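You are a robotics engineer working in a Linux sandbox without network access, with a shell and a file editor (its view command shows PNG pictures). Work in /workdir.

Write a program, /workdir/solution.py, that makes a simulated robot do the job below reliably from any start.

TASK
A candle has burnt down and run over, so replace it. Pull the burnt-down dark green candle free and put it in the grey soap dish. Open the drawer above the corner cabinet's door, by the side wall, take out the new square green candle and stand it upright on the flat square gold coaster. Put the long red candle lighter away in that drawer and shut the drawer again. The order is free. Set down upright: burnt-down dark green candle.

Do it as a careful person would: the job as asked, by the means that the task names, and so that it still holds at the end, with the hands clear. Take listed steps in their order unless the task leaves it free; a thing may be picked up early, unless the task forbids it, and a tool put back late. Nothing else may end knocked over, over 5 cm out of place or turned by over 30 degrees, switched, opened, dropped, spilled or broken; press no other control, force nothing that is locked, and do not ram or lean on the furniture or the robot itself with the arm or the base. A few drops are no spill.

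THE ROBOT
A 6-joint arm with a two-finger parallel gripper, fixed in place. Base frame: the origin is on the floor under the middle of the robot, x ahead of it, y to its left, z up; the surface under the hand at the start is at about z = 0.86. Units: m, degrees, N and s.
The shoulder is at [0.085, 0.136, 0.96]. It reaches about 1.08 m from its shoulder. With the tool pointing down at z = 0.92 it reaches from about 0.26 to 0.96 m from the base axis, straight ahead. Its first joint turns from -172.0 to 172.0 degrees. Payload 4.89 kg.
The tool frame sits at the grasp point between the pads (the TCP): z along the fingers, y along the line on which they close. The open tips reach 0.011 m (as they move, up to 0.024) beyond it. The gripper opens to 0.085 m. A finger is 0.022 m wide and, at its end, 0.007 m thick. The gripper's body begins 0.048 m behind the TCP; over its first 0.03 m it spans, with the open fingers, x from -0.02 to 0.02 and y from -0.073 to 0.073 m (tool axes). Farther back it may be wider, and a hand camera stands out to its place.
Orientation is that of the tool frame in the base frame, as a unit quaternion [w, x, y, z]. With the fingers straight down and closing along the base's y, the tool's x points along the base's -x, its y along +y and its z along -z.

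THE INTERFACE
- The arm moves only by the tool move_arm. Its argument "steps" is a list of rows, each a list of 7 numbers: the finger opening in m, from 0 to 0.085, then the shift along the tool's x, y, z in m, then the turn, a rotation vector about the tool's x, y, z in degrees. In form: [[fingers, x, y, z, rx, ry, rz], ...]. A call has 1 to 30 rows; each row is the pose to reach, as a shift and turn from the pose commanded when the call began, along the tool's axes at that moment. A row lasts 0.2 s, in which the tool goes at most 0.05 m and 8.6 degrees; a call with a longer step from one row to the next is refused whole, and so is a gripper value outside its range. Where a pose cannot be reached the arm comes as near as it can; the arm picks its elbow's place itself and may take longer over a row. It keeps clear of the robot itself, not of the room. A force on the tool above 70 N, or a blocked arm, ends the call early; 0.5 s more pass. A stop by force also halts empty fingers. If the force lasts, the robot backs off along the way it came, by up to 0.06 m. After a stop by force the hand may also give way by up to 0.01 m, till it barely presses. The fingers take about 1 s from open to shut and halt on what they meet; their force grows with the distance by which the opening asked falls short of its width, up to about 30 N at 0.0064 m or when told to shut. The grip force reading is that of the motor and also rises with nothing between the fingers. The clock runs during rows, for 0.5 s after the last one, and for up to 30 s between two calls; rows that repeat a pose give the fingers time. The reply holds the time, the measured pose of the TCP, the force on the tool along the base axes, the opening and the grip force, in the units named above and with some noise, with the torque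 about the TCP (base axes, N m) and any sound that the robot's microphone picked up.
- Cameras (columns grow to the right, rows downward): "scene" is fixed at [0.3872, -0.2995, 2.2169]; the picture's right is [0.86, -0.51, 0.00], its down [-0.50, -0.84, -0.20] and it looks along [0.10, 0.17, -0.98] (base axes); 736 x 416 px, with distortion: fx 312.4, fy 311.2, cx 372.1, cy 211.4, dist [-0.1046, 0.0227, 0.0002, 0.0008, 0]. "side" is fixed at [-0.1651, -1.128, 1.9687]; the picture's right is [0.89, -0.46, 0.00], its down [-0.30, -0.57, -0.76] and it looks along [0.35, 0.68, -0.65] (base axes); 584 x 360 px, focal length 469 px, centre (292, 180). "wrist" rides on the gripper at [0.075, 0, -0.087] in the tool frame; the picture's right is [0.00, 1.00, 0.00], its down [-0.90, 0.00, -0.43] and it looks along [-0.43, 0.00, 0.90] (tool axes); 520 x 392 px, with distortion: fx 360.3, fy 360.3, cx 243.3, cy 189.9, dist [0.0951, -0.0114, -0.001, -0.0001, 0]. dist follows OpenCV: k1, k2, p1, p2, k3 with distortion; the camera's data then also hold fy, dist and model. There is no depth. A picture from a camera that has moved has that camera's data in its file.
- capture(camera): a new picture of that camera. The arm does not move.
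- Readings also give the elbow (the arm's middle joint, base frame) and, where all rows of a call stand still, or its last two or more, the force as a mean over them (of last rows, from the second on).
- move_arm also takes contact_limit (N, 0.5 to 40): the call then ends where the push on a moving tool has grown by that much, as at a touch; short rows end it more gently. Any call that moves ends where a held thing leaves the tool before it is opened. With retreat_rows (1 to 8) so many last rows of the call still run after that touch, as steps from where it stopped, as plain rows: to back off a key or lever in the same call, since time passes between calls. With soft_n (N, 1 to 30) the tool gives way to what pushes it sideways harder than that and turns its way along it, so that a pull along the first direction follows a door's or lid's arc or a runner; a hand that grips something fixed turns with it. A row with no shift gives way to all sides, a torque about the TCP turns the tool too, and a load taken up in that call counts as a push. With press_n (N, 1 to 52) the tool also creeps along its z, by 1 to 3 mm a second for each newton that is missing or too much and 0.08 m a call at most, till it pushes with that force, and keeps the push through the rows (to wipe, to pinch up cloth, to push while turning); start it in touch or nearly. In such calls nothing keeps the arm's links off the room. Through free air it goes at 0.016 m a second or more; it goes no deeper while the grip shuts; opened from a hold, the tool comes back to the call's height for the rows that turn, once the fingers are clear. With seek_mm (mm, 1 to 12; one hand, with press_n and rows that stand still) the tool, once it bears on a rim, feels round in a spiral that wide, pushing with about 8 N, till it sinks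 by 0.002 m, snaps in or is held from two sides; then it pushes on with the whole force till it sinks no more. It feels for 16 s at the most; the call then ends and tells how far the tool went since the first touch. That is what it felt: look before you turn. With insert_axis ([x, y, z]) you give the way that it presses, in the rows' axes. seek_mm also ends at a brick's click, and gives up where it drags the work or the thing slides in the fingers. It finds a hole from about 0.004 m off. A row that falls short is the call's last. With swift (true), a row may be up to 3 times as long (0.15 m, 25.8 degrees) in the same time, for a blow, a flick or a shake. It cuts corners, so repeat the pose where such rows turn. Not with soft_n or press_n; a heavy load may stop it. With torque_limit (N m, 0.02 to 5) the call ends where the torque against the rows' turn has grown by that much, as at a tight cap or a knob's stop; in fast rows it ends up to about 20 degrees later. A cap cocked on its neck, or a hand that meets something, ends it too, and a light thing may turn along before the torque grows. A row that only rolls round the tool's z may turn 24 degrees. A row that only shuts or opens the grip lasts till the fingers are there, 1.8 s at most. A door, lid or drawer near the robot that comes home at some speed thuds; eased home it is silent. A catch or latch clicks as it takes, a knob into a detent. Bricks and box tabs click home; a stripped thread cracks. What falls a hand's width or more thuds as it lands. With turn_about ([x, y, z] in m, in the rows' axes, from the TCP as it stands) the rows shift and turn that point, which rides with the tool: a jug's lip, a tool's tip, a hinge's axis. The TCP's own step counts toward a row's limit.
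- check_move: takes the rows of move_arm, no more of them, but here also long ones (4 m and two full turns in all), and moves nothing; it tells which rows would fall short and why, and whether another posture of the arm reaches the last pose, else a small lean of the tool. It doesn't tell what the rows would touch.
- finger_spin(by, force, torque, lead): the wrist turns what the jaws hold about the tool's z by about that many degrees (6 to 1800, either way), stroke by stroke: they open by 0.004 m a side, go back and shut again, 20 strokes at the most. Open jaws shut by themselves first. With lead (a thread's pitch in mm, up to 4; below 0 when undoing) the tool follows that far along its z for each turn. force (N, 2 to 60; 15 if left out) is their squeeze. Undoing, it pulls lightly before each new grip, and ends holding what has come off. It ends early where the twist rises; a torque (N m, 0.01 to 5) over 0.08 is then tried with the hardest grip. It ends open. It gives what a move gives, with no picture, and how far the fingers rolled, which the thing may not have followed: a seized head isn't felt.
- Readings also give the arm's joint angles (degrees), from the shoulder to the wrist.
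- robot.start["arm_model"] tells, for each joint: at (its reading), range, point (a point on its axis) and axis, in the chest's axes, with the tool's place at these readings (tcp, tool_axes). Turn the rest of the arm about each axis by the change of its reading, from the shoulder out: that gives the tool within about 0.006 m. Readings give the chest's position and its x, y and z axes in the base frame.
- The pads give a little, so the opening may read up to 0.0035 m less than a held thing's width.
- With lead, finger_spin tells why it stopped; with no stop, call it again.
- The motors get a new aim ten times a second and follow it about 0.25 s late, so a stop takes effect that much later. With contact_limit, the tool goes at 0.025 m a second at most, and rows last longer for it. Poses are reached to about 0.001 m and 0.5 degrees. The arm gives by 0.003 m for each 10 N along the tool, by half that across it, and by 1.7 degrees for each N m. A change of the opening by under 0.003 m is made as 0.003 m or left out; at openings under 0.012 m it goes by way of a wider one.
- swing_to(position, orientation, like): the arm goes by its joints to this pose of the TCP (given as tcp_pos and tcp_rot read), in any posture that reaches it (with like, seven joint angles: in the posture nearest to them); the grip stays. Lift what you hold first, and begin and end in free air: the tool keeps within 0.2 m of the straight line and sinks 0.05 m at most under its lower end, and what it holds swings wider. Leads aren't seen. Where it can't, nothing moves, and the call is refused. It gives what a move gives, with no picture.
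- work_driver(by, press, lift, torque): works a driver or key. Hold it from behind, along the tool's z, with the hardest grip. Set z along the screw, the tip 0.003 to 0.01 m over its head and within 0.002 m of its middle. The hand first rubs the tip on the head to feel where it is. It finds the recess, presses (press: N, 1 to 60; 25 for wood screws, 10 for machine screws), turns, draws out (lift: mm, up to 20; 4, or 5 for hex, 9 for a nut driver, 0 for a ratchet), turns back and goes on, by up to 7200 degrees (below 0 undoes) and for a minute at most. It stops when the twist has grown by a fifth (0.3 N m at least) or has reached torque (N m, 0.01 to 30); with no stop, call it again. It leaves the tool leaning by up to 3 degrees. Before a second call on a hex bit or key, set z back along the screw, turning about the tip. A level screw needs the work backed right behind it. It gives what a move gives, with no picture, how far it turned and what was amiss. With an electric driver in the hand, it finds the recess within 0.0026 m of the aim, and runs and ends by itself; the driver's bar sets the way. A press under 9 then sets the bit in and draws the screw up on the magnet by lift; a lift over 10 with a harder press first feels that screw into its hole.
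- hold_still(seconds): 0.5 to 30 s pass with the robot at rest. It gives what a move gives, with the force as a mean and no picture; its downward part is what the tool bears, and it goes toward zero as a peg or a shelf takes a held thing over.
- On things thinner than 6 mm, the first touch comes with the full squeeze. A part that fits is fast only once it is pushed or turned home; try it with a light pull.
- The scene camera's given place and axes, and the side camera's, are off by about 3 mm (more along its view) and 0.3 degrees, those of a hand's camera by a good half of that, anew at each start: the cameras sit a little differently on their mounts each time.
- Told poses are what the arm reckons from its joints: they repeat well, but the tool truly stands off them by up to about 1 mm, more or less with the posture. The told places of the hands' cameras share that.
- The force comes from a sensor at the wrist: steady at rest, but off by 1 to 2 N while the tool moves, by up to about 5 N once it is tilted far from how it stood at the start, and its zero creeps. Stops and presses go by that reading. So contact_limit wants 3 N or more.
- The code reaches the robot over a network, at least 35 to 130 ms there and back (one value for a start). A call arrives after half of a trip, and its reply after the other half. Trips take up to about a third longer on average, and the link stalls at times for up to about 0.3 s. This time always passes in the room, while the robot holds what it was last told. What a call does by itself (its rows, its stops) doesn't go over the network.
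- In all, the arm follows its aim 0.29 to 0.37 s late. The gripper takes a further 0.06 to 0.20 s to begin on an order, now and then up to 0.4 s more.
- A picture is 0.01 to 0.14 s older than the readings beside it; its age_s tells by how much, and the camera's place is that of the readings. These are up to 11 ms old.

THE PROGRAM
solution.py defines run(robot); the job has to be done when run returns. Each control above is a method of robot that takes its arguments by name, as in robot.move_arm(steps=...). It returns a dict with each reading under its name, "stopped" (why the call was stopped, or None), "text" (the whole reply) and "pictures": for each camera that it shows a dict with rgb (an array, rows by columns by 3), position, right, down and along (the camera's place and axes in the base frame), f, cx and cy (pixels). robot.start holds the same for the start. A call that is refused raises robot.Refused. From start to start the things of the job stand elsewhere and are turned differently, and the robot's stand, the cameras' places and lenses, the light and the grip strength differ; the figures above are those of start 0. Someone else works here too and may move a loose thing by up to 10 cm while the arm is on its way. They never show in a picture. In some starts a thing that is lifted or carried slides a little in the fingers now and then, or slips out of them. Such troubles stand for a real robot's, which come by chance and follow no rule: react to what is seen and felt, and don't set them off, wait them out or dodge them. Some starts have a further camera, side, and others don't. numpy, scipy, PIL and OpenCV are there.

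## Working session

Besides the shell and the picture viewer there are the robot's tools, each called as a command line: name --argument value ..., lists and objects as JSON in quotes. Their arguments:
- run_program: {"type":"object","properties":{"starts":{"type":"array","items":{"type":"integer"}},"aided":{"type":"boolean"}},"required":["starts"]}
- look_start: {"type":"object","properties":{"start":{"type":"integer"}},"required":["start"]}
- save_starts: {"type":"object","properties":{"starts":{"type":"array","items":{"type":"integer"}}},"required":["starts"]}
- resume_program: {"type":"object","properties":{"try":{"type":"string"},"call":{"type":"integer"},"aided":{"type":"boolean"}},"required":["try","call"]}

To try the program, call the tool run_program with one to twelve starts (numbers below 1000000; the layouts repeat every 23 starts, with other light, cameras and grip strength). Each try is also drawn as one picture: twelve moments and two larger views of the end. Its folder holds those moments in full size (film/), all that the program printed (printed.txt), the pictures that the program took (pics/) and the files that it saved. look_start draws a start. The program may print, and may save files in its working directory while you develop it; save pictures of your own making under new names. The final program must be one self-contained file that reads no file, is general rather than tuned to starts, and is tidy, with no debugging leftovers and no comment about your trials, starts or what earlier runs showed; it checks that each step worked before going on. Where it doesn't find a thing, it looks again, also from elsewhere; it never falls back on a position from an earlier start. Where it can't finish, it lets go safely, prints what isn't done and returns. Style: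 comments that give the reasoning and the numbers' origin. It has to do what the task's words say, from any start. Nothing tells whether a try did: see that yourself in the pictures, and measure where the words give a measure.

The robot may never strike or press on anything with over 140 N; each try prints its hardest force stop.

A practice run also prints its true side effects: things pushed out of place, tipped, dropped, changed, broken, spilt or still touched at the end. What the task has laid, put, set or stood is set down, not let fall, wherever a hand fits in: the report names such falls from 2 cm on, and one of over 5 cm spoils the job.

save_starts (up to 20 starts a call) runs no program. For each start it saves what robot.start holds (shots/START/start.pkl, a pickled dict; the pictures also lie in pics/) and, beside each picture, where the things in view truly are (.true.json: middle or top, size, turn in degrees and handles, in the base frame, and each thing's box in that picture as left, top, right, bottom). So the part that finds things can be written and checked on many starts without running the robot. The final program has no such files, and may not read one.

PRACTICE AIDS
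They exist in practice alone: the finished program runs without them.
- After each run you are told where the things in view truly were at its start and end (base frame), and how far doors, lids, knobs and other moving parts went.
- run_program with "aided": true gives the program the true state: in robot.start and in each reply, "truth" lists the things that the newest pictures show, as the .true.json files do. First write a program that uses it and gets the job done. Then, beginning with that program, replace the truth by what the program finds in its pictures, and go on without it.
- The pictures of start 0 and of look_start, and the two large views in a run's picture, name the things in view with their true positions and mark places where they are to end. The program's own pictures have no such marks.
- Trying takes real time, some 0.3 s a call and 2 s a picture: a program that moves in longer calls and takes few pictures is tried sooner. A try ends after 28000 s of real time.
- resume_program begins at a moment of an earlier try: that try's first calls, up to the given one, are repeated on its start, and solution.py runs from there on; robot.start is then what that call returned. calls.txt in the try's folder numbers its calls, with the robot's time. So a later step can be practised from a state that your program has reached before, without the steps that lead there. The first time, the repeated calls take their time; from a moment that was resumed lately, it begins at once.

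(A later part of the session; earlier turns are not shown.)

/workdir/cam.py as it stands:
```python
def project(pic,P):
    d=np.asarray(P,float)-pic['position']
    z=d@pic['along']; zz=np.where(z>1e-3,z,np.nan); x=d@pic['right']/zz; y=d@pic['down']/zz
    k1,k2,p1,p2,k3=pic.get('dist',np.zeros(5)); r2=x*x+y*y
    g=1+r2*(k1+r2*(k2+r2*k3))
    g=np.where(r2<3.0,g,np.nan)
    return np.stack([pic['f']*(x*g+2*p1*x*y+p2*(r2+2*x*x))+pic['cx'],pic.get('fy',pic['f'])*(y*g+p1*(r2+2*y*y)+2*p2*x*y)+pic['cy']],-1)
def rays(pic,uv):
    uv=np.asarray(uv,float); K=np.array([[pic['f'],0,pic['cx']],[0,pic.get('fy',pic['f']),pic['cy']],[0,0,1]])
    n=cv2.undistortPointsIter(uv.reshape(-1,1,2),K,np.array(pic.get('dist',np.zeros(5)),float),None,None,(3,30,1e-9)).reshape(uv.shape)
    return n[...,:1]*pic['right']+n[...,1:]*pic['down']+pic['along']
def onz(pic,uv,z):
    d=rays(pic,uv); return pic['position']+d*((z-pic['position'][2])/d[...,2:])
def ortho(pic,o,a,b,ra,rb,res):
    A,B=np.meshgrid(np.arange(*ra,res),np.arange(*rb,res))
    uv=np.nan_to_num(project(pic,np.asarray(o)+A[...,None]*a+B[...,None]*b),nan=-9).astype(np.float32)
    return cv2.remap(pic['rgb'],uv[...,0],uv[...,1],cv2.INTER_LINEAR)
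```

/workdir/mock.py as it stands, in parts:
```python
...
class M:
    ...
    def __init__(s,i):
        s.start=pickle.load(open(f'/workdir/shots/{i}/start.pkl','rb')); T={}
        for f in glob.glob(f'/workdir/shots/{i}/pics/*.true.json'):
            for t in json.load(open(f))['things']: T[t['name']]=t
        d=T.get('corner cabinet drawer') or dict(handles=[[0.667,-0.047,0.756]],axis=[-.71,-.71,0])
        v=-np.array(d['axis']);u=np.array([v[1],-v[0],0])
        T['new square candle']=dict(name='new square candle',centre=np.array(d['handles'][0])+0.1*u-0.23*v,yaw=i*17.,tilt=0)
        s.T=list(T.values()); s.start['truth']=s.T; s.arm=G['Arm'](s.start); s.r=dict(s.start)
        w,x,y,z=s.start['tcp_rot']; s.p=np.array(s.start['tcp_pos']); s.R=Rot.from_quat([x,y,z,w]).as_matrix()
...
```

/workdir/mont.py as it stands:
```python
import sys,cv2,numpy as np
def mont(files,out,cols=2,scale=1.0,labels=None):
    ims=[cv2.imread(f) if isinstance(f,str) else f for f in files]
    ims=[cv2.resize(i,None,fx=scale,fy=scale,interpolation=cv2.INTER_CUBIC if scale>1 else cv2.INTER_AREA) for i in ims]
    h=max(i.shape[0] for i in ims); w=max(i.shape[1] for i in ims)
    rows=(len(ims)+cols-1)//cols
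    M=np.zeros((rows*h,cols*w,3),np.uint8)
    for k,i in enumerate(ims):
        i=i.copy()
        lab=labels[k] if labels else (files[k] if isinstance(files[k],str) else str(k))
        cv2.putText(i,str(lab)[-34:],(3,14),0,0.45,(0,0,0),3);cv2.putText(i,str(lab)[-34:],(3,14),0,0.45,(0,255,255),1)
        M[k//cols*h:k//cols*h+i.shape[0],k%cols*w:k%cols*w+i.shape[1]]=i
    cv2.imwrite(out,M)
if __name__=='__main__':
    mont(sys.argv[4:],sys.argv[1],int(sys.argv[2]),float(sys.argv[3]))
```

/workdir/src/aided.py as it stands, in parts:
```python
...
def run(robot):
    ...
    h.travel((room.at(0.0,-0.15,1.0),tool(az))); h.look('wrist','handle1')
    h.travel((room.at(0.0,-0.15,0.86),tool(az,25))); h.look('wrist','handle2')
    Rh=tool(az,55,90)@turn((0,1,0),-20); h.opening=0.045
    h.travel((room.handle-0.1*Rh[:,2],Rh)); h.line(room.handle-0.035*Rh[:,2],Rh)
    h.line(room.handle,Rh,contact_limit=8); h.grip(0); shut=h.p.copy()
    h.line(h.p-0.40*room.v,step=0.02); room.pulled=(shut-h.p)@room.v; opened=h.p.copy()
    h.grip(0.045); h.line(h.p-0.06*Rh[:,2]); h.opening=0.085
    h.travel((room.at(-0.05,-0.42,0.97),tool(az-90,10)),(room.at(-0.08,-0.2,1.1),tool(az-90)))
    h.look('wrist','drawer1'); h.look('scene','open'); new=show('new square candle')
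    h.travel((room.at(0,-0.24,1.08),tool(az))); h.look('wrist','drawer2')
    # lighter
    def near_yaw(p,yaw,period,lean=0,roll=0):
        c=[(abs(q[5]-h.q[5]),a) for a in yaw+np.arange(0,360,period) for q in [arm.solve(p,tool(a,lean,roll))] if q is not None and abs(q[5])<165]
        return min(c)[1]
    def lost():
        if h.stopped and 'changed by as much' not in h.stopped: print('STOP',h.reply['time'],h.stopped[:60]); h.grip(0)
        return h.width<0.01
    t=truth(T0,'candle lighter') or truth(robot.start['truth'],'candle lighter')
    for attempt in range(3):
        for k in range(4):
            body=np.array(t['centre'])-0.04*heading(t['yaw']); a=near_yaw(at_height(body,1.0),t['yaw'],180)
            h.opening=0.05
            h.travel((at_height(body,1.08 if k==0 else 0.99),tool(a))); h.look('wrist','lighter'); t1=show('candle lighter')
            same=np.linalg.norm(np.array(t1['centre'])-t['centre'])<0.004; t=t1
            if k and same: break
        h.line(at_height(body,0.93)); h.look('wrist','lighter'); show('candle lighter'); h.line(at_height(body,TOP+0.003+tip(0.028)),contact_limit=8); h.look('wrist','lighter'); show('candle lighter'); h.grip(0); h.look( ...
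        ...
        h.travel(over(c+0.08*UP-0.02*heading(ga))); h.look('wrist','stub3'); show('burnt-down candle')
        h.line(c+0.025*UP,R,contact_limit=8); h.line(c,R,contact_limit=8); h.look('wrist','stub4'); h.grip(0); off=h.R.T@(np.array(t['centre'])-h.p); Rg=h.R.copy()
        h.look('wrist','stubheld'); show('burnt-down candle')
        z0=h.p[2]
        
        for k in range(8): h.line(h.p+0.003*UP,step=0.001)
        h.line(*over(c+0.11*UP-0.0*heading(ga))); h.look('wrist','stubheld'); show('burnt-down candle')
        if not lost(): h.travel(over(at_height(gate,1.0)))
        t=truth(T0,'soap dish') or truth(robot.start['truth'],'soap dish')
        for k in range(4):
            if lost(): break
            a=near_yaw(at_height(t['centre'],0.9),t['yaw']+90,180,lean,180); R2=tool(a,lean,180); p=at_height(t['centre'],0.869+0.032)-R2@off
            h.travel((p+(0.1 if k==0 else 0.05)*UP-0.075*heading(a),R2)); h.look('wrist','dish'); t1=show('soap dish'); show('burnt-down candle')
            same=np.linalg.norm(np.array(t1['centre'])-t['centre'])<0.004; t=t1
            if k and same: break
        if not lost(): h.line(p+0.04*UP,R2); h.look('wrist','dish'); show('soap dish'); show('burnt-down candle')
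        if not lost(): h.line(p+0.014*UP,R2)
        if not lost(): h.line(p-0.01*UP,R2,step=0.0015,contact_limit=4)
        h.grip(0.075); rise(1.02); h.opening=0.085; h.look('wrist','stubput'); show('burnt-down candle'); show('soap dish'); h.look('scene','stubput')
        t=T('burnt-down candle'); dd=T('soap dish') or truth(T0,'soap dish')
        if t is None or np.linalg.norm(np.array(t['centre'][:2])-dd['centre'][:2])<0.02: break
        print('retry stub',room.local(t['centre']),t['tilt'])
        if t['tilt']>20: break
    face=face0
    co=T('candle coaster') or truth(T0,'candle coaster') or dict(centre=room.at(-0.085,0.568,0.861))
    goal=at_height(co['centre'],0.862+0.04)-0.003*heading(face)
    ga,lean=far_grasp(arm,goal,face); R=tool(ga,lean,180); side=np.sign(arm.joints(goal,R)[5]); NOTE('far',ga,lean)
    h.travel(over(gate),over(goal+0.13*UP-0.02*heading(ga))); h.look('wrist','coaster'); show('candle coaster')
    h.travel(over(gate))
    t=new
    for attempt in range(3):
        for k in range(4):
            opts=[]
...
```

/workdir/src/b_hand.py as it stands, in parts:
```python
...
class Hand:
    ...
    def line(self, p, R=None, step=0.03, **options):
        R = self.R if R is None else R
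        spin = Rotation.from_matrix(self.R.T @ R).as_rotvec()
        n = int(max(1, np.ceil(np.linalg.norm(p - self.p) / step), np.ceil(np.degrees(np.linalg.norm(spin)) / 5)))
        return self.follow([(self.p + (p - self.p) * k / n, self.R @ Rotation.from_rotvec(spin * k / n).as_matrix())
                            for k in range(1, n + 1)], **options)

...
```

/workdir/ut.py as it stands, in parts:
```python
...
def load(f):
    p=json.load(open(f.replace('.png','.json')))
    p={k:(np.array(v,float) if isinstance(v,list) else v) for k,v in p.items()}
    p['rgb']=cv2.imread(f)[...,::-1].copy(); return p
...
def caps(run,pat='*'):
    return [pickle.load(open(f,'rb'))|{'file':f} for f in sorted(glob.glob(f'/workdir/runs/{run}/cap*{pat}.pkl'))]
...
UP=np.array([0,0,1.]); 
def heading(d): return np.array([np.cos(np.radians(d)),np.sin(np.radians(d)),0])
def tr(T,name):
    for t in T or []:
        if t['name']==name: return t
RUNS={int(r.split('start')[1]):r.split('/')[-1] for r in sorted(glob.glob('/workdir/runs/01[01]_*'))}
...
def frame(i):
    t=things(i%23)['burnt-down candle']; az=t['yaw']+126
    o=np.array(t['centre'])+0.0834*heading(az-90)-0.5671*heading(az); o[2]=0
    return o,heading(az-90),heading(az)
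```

View /workdir/v/a.png

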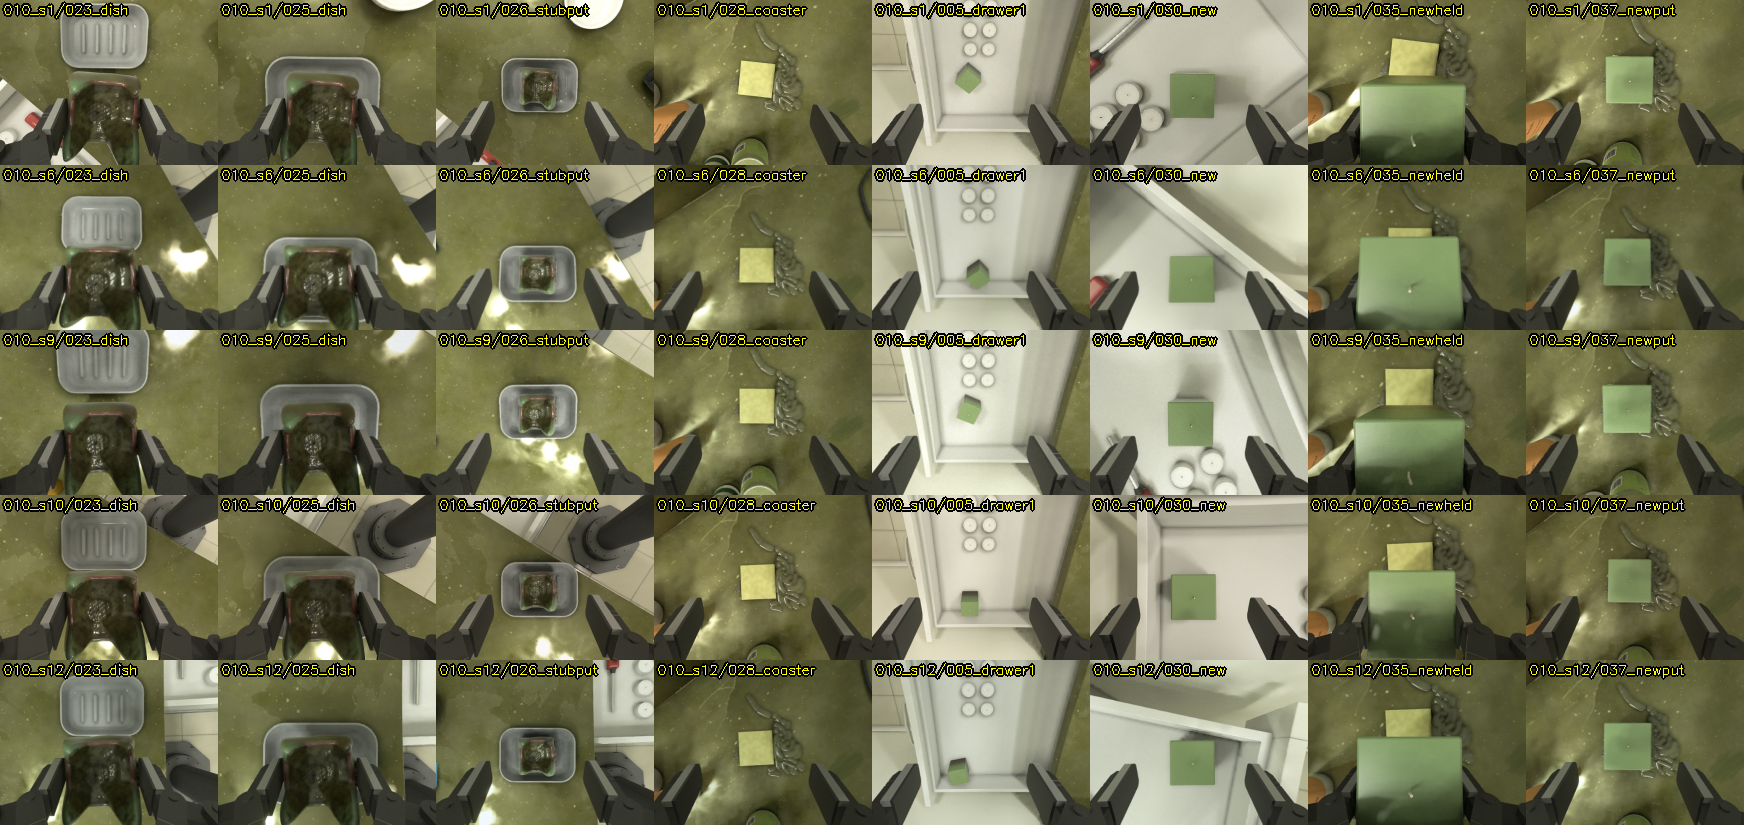

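```bash
cd /workdir && python3 - <<'E'
exec(open('ut.py').read())
ims=[]
for i in (0,4,5,7,8,10):
    c=caps(RUNS[i],'park')[0]; o,u,v=frame(i)
    I=ortho(c['pic'],o+0.875*UP,u,-v,(-0.85,0.35),(-0.75,0.05),0.002); ims.append(I[...,::-1])
mont(ims,'v/a.png',3,1,[0,4,5,7,8,10])
E
```

```text
(no output)
```

View /workdir/v/a.png

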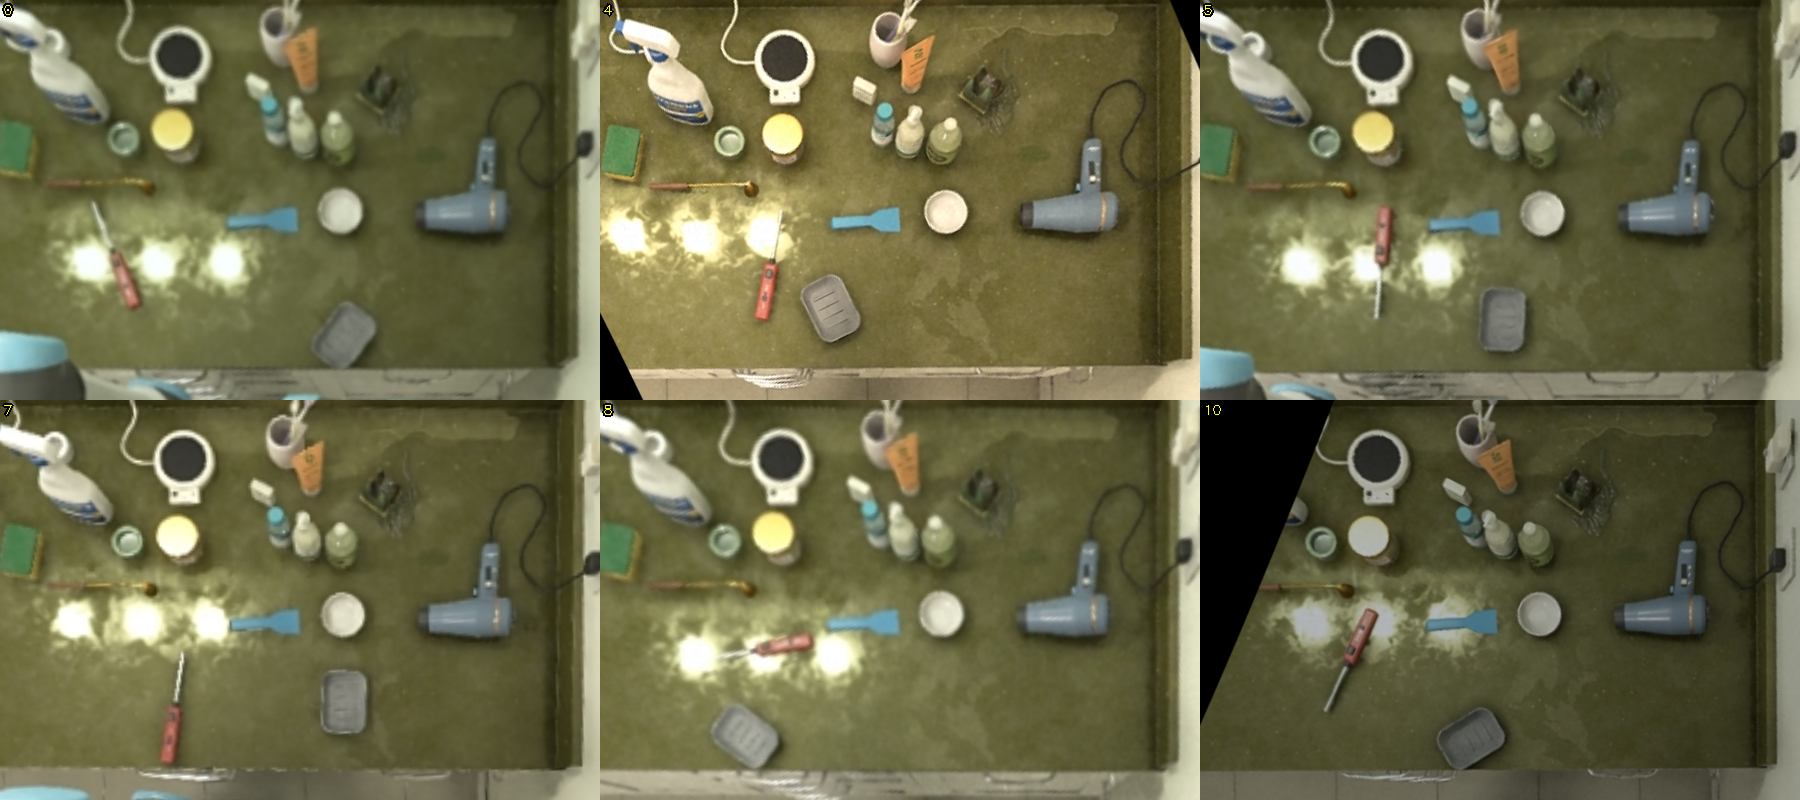

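save_starts --starts '[40,41,42,43,44,45,46,47,48,49,50,51,52,53,54,55,56,57,58,59]'

```text
shots/40: start.pkl, pics/000_scene.true.json, pics/000_wrist.true.json, pics/000_side.true.json
shots/41: start.pkl, pics/000_scene.true.json, pics/000_wrist.true.json, pics/000_side.true.json
shots/42: start.pkl, pics/000_scene.true.json, pics/000_wrist.true.json, pics/000_side.true.json
shots/43: start.pkl, pics/000_scene.true.json, pics/000_wrist.true.json, pics/000_side.true.json
shots/44: start.pkl, pics/000_scene.true.json, pics/000_wrist.true.json, pics/000_side.true.json
shots/45: start.pkl, pics/000_scene.true.json, pics/000_wrist.true.json, pics/000_side.true.json
shots/46: start.pkl, pics/000_scene.true.json, pics/000_wrist.true.json, pics/000_side.true.json
shots/47: start.pkl, pics/000_scene.true.json, pics/000_wrist.true.json, pics/000_side.true.json
shots/48: start.pkl, pics/000_scene.true.json, pics/000_wrist.true.json, pics/000_side.true.json
shots/49: start.pkl, pics/000_scene.true.json, pics/000_wrist.true.json, pics/000_side.true.json
shots/50: start.pkl, pics/000_scene.true.json, pics/000_wrist.true.json, pics/000_side.true.json
shots/51: start.pkl, pics/000_scene.true.json, pics/000_wrist.true.json, pics/000_side.true.json
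shots/52: start.pkl, pics/000_scene.true.json, pics/000_wrist.true.json, pics/000_side.true.json
shots/53: start.pkl, pics/000_scene.true.json, pics/000_wrist.true.json, pics/000_side.true.json
shots/54: start.pkl, pics/000_scene.true.json, pics/000_wrist.true.json, pics/000_side.true.json
shots/55: start.pkl, pics/000_scene.true.json, pics/000_wrist.true.json, pics/000_side.true.json
shots/56: start.pkl, pics/000_scene.true.json, pics/000_wrist.true.json, pics/000_side.true.json
shots/57: start.pkl, pics/000_scene.true.json, pics/000_wrist.true.json, pics/000_side.true.json
shots/58: start.pkl, pics/000_scene.true.json, pics/000_wrist.true.json, pics/000_side.true.json
shots/59: start.pkl, pics/000_scene.true.json, pics/000_wrist.true.json, pics/000_side.true.json
```

save_starts --starts '[60,61,62,63,64,65,66,67,68,69,70,71,72,73,74,75,76,77,78,79]'

```text
shots/60: start.pkl, pics/000_scene.true.json, pics/000_wrist.true.json, pics/000_side.true.json
shots/61: start.pkl, pics/000_scene.true.json, pics/000_wrist.true.json, pics/000_side.true.json
shots/62: start.pkl, pics/000_scene.true.json, pics/000_wrist.true.json, pics/000_side.true.json
shots/63: start.pkl, pics/000_scene.true.json, pics/000_wrist.true.json, pics/000_side.true.json
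shots/64: start.pkl, pics/000_scene.true.json, pics/000_wrist.true.json, pics/000_side.true.json
shots/65: start.pkl, pics/000_scene.true.json, pics/000_wrist.true.json, pics/000_side.true.json
shots/66: start.pkl, pics/000_scene.true.json, pics/000_wrist.true.json, pics/000_side.true.json
shots/67: start.pkl, pics/000_scene.true.json, pics/000_wrist.true.json, pics/000_side.true.json
shots/68: start.pkl, pics/000_scene.true.json, pics/000_wrist.true.json, pics/000_side.true.json
shots/69: start.pkl, pics/000_scene.true.json, pics/000_wrist.true.json, pics/000_side.true.json
shots/70: start.pkl, pics/000_scene.true.json, pics/000_wrist.true.json, pics/000_side.true.json
shots/71: start.pkl, pics/000_scene.true.json, pics/000_wrist.true.json, pics/000_side.true.json
shots/72: start.pkl, pics/000_scene.true.json, pics/000_wrist.true.json, pics/000_side.true.json
shots/73: start.pkl, pics/000_scene.true.json, pics/000_wrist.true.json, pics/000_side.true.json
shots/74: start.pkl, pics/000_scene.true.json, pics/000_wrist.true.json, pics/000_side.true.json
shots/75: start.pkl, pics/000_scene.true.json, pics/000_wrist.true.json, pics/000_side.true.json
shots/76: start.pkl, pics/000_scene.true.json, pics/000_wrist.true.json, pics/000_side.true.json
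shots/77: start.pkl, pics/000_scene.true.json, pics/000_wrist.true.json, pics/000_side.true.json
shots/78: start.pkl, pics/000_scene.true.json, pics/000_wrist.true.json, pics/000_side.true.json
shots/79: start.pkl, pics/000_scene.true.json, pics/000_wrist.true.json, pics/000_side.true.json
```

save_starts --starts '[80,81,82,83,84,85,86,87,88,89,90,91,92,93,94,95,96,97,98,99]'

```text
shots/80: start.pkl, pics/000_scene.true.json, pics/000_wrist.true.json, pics/000_side.true.json
shots/81: start.pkl, pics/000_scene.true.json, pics/000_wrist.true.json, pics/000_side.true.json
shots/82: start.pkl, pics/000_scene.true.json, pics/000_wrist.true.json, pics/000_side.true.json
shots/83: start.pkl, pics/000_scene.true.json, pics/000_wrist.true.json, pics/000_side.true.json
shots/84: start.pkl, pics/000_scene.true.json, pics/000_wrist.true.json, pics/000_side.true.json
shots/85: start.pkl, pics/000_scene.true.json, pics/000_wrist.true.json, pics/000_side.true.json
shots/86: start.pkl, pics/000_scene.true.json, pics/000_wrist.true.json, pics/000_side.true.json
shots/87: start.pkl, pics/000_scene.true.json, pics/000_wrist.true.json, pics/000_side.true.json
shots/88: start.pkl, pics/000_scene.true.json, pics/000_wrist.true.json, pics/000_side.true.json
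shots/89: start.pkl, pics/000_scene.true.json, pics/000_wrist.true.json, pics/000_side.true.json
shots/90: start.pkl, pics/000_scene.true.json, pics/000_wrist.true.json, pics/000_side.true.json
shots/91: start.pkl, pics/000_scene.true.json, pics/000_wrist.true.json, pics/000_side.true.json
shots/92: start.pkl, pics/000_scene.true.json, pics/000_wrist.true.json, pics/000_side.true.json
shots/93: start.pkl, pics/000_scene.true.json, pics/000_wrist.true.json, pics/000_side.true.json
shots/94: start.pkl, pics/000_scene.true.json, pics/000_wrist.true.json, pics/000_side.true.json
shots/95: start.pkl, pics/000_scene.true.json, pics/000_wrist.true.json, pics/000_side.true.json
shots/96: start.pkl, pics/000_scene.true.json, pics/000_wrist.true.json, pics/000_side.true.json
shots/97: start.pkl, pics/000_scene.true.json, pics/000_wrist.true.json, pics/000_side.true.json
shots/98: start.pkl, pics/000_scene.true.json, pics/000_wrist.true.json, pics/000_side.true.json
shots/99: start.pkl, pics/000_scene.true.json, pics/000_wrist.true.json, pics/000_side.true.json
```

```bash
cd /workdir && cat > t2.py <<'E'
exec(open('ut.py').read())
def patch(pic,c,yaw,a,b,z):
    I=ortho(pic,np.r_[c[:2],z],heading(yaw),heading(yaw+90),(-a,a),(-b,b),0.002).reshape(-1,3).astype(float)
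    I=I[I.sum(1)>0]
    return np.median(I,0) if len(I)>10 else np.full(3,np.nan)
def f(c): return np.array([np.log(c.mean()),np.log(c[0]/c[1]),np.log(c[2]/c[1])])
def st(n,X):
    X=np.array(X); print(f'{n:16}',*[np.nanpercentile(X[:,k],[0,10,50,90,100]).round(2) for k in range(3)],len(X))
D={}
for i in range(100):
    pic=pickle.load(open(f'shots/{i}/start.pkl','rb'))['pictures']['scene']; o,u,v=frame(i)
    c=f(patch(pic,o+0.1*u+0.15*v,0,0.07,0.07,0.86)); D.setdefault('counter',[]).append(c)
    D.setdefault('floor',[]).append(f(patch(pic,o+0.1*u-0.3*v,0,0.05,0.05,0.86)))
    for t in json.load(open(f'shots/{i}/pics/000_scene.true.json'))['things']:
        cc=np.array(t.get('centre',[0,0,0]))
        if t['name']=='soap dish': D.setdefault('dish',[]).append(f(patch(pic,cc,t['yaw'],0.05,0.035,0.875))-c)
        if t['name']=='burnt-down candle': D.setdefault('stub',[]).append(f(patch(pic,cc,t['yaw'],0.02,0.02,0.89))-c)
        if t['name']=='candle lighter': D.setdefault('lighter',[]).append(f(patch(pic,cc-0.07*heading(t['yaw']),t['yaw'],0.03,0.008,0.878))-c)
for i,R in RUNS.items():
    o,u,v=frame(i)
    for tag,name,a,b,z,sh in (('_lighter','candle lighter',0.03,0.01,0.878,-0.07),('_dish','soap dish',0.05,0.02,0.875,0),('stub2','burnt-down candle',0.025,0.025,0.89,0),('coaster','candle coaster',0.025,0.025,0.862,0),('wrist_newput','new square candle',0.025,0.025,0.932,0),('_new','new square candle',0.025,0.025,0.789,0)):
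        C=caps(R,tag)
        if not C: continue
        C=C[-1] if tag=='wrist_newput' else C[0]; t=tr(C['truth'],name)
        if t is None: continue
        I=C['pic']['rgb'][:240].reshape(-1,3).astype(float); c=f(np.median(I,0))
        D.setdefault('w bg'+tag,[]).append(c)
        D.setdefault('w '+tag,[]).append(f(patch(C['pic'],np.array(t['centre'])+sh*heading(t['yaw']),t['yaw'],a,b,z))-c)
for k,x in D.items(): st(k,x)
E
python3 t2.py 2>&1 | grep -v Warn
```

```text
counter          [3.95 4.24 4.36 4.48 5.  ] [-0.14 -0.    0.02  0.06  0.1 ] [-0.61 -0.59 -0.55 -0.52 -0.03] 100
floor            [4.48 4.74 5.   5.18 5.32] [-0.16 -0.    0.03  0.06  0.12] [-0.25 -0.22 -0.2  -0.16  0.05] 100
stub             [-0.82 -0.35 -0.24 -0.14 -0.04] [-0.06 -0.04 -0.02  0.    0.16] [-0.37  0.14  0.18  0.22  0.24] 100
dish             [-0.25  0.36  0.5   0.63  0.83] [-0.09 -0.03 -0.02 -0.01  0.17] [-0.07  0.45  0.47  0.48  0.52] 100
lighter          [-0.04  0.35  0.52  0.69  0.85] [0.   0.28 0.41 0.56 0.71] [-0.11  0.34  0.4   0.43  0.52] 100
w bg_lighter     [4.44 4.54 4.62 4.8  4.89] [-0.03 -0.01  0.03  0.05  0.08] [-0.6  -0.56 -0.5  -0.47 -0.43] 23
w _lighter       [0.25 0.28 0.38 0.54 0.57] [0.26 0.28 0.5  0.57 0.58] [0.3  0.35 0.38 0.42 0.43] 23
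w bg_dish        [4.29 4.51 4.61 4.81 4.91] [-0.03 -0.02  0.02  0.03  0.05] [-0.51 -0.5  -0.46 -0.37 -0.36] 21
w _dish          [-0.32  0.19  0.25  0.4   0.54] [-0.03 -0.02 -0.02 -0.01 -0.  ] [0.06 0.26 0.38 0.42 0.43] 21
w bgstub2        [4.09 4.36 4.45 4.56 4.76] [-0.03 -0.01  0.01  0.04  0.07] [-0.6  -0.56 -0.54 -0.5  -0.47] 23
w stub2          [-0.56 -0.55 -0.48 -0.4  -0.39] [-0.02 -0.02  0.    0.02  0.03] [0.02 0.04 0.08 0.13 0.17] 23
w bgcoaster      [4.16 4.3  4.45 4.62 4.71] [-0.02 -0.01  0.02  0.04  0.06] [-0.57 -0.55 -0.53 -0.5  -0.48] 21
w coaster        [0.69 0.7  0.73 0.77 0.8 ] [-0.06 -0.01 -0.    0.    0.01] [0.01 0.02 0.04 0.05 0.06] 21
w bgwrist_newput [4.11 4.37 4.44 4.62 5.25] [-0.02 -0.01  0.02  0.04  0.06] [-0.58 -0.54 -0.52 -0.46 -0.13] 21
w wrist_newput   [0.07 0.32 0.37 0.42 0.46] [-0.17 -0.16 -0.16 -0.15 -0.01] [0.01 0.05 0.08 0.11 0.13] 21
w bg_new         [5.04 5.15 5.23 5.35 5.41] [-0.02 -0.01  0.01  0.03  0.06] [-0.17 -0.16 -0.13 -0.1  -0.09] 21
w _new           [-0.45 -0.44 -0.37 -0.31 -0.25] [-0.16 -0.15 -0.15 -0.14 -0.14] [-0.33 -0.31 -0.3  -0.28 -0.25] 21
```

```bash
cd /workdir && for r in 010_start0 011_start17; do grep -E -B1 -A1 '_?lighter' runs/$r/log.txt | grep -v look | sed -E 's/q \[[^]]*\]//; s/M \[[^]]*\]//' | cut -c1-150 | head -16; echo; done
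```

```text
  move t 37.1 p [0.3136 0.3737 1.0759]  F [0.0, 0.0, 0.1]  w 0.0501 gf 0.0
TRUE candle lighter [-0.6138  0.2333  0.87  ] (67.0, 0) [-0.0403  0.0025  0.2056]
  move t 38.7 p [0.312  0.3731 0.9903]  F [0.0, -0.1, 0.1]  w 0.0501 gf 0.1
TRUE candle lighter [-0.6138  0.2333  0.87  ] (67.0, 0) [-0.0394  0.0007  0.1204]
  move t 40.2 p [0.3115 0.3735 0.9305]  F [0.1, 0.0, 0.5]  w 0.0501 gf 0.0
TRUE candle lighter [-0.6916  0.2546  0.87  ] (70.0, 0) [-0.0886  0.0638  0.0607]
  move t 42.8 p [0.3112 0.3735 0.8867]  F [0.4, 0.0, 0.0]  w 0.0501 gf 0.1
TRUE candle lighter [-0.6916  0.2546  0.87  ] (70.0, 0) [-0.0889  0.0634  0.0169]
  grip t 44.8 p [0.3111 0.3734 0.8867]  F [0.3, -0.1, 0.4]  w 0.0 gf 24.0
TRUE candle lighter [-0.6916  0.2546  0.87  ] (70.0, 0) [-0.089   0.0634  0.0169]
  move t 46.2 p [0.3107 0.3732 0.9466]  F [0.0, 0.1, -0.3]  w 0.0 gf 24.3
TRUE candle lighter [-0.6916  0.2546  0.87  ] (70.0, 0) [-0.0891  0.0632  0.0768]
  grip t 48.1 p [0.3108 0.3732 0.9467]  F [-0.2, 0.2, -0.5]  w 0.0444 gf 0.0
  move t 49.2 p [0.311  0.3729 0.9798]  F [-0.1, -0.2, -0.2]  w 0.0444 gf 0.1
TRUE candle lighter [-0.6916  0.2546  0.87  ] (70.0, 0) [-0.0892  0.0637  0.11  ]
  move t 51.0 p [0.2736 0.4426 1.08  ]  F [0.1, -0.3, -0.2]  w 0.0504 gf 0.1

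  move t 35.7 p [0.3713 0.4224 1.0809]  F [0.1, 0.4, 0.1]  w 0.0496 gf 0.0
TRUE candle lighter [-0.6194  0.2461  0.87  ] (179.0, 0) [-0.0402 -0.0011  0.2107]
  move t 37.1 p [0.3727 0.423  0.9901]  F [-0.1, -0.5, 0.7]  w 0.0496 gf 0.1
TRUE candle lighter [-0.6194  0.2461  0.87  ] (179.0, 0) [-0.0404  0.0018  0.1202]
  move t 38.4 p [0.3718 0.4216 0.9302]  F [0.5, 0.4, -0.2]  w 0.0496 gf 0.0
TRUE candle lighter [-0.5848  0.2341  0.87  ] (179.0, 0) [-0.023   0.0325  0.06  ]
  move t 40.8 p [0.3722 0.4226 0.887 ]  F [-0.7, 0.4, 0.8]  w 0.0496 gf 0.0
TRUE candle lighter [-0.5381  0.2185  0.87  ] (179.0, 0) [-0.0006  0.0768  0.0164]
  grip t 42.5 p [0.3722 0.4225 0.8871]  F [0.1, -0.2, 1.2]  w 0.0 gf 33.6
TRUE candle lighter [-0.5381  0.2185  0.87  ] (179.0, 0) [-0.0012  0.0767  0.0165]
  move t 43.8 p [0.3719 0.4222 0.9471]  F [0.1, -0.1, -0.3]  w 0.0 gf 33.5
TRUE candle lighter [-0.5381  0.2185  0.87  ] (179.0, 0) [-0.0008  0.077   0.0763]
  grip t 45.7 p [0.3719 0.4223 0.9469]  F [0.1, 0.1, -0.4]  w 0.0456 gf 0.1
  move t 46.7 p [0.3724 0.4231 0.9799]  F [-0.4, 0.2, -0.1]  w 0.0456 gf 0.0
TRUE candle lighter [-0.5381  0.2185  0.87  ] (179.0, 0) [-0.0013  0.078   0.1093]
  move t 48.5 p [0.41   0.345  1.0808]  F [0.0, -0.2, -0.2]  w 0.0503 gf 0.1
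```

```bash
cd /workdir && python3 - <<'E'
exec(open('ut.py').read())
ims=[];lab=[]
for i in (1,6,9,10,12,13):
    for tag in ('drawer1','drawer2','scene_newput'):
        c=caps(RUNS[i],tag)[-1]; t=tr(c['truth'],'new square candle')
        if t is None: t=tr(caps(RUNS[i],'wrist_newput')[-1]['truth'],'new square candle')
        uv=project(c['pic'],np.array(t['centre'])).astype(int); r=50 if 'drawer' in tag else 25
        I=cv2.copyMakeBorder(c['pic']['rgb'],200,200,200,200,0)[uv[1]+200-r:uv[1]+200+r,uv[0]+200-r:uv[0]+200+r]
        ims.append(cv2.resize(I[...,::-1],(240,240),interpolation=cv2.INTER_CUBIC) if I.size else np.zeros((240,240,3),np.uint8)); lab.append(f'{i} {tag}')
mont(ims,'v/a.png',6,1,lab)
E
```

```text
(no output)
```

View /workdir/v/a.png

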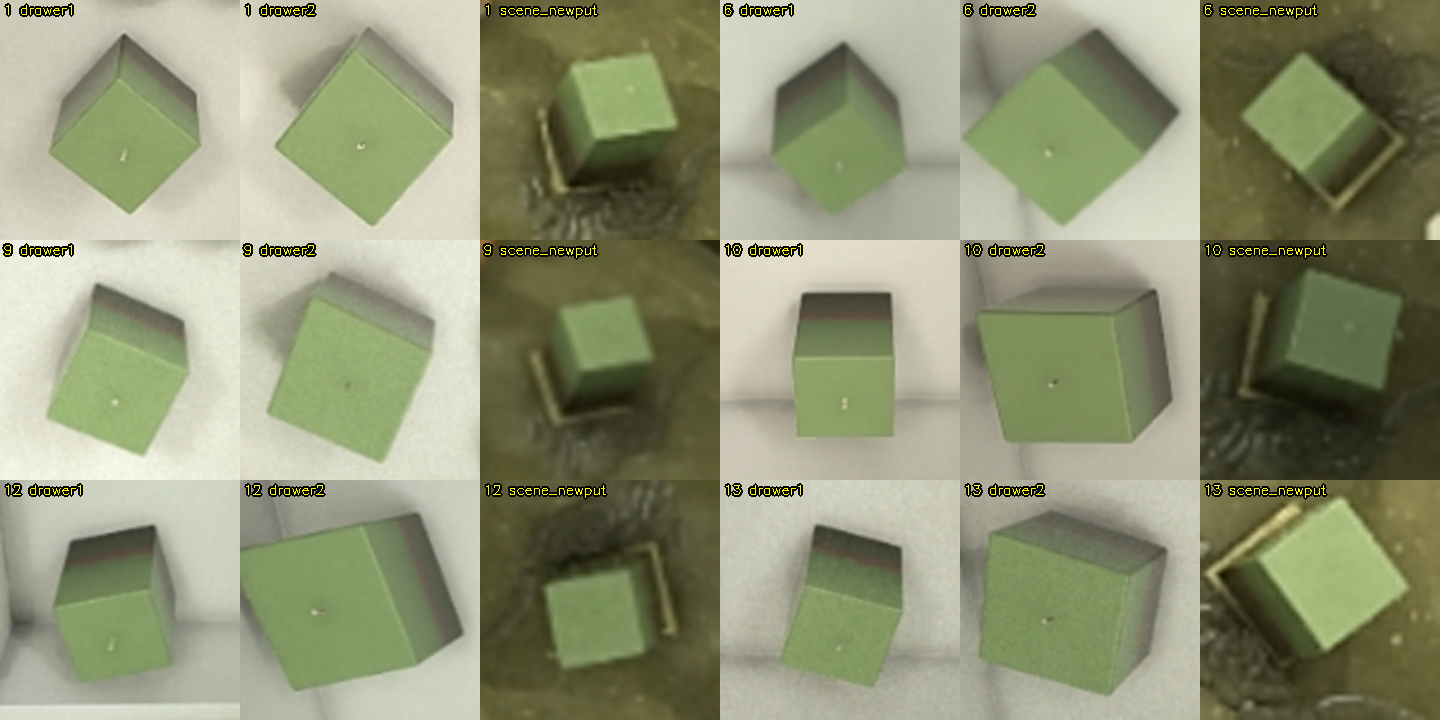

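```bash
cd /workdir && python3 - <<'E'
exec(open('ut.py').read())
ims=[];lab=[]
def grid(I,res,half):
    I=np.ascontiguousarray(I[...,::-1])
    for k in np.arange(-half,half+1e-6,0.01):
        x=int(round((k+half)/res)); L=10 if abs(round(k*100))%5 else 22
        cv2.line(I,(x,I.shape[0]-L),(x,I.shape[0]),(255,255,255)); cv2.line(I,(0,x),(L,x),(255,255,255))
    return I
for tag,name,z,half,k in (('_lighter','candle lighter',0.876,0.12,1),('wrist_stubput','soap dish',0.884,0.08,0),('stub1','burnt-down candle',0.885,0.06,0),('stub2','burnt-down candle',0.885,0.06,0)):
  for i in (1,10,21,6):
    c=caps(RUNS[i],tag)[k]; t=tr(c['truth'],name); res=half*2/300
    I=ortho(c['pic'],np.r_[t['centre'][:2],z],heading(t['yaw']),-heading(t['yaw']+90),(-half,half),(-half,half),res)[:300,:300]
    ims.append(grid(I,res,half)); lab.append(f"{i} {tag} {((c['pic']['position']-t['centre'])@heading(t['yaw']+90)):.3f}")
mont(ims,'v/a.png',4,1,lab)
E
```

```text
(no output)
```

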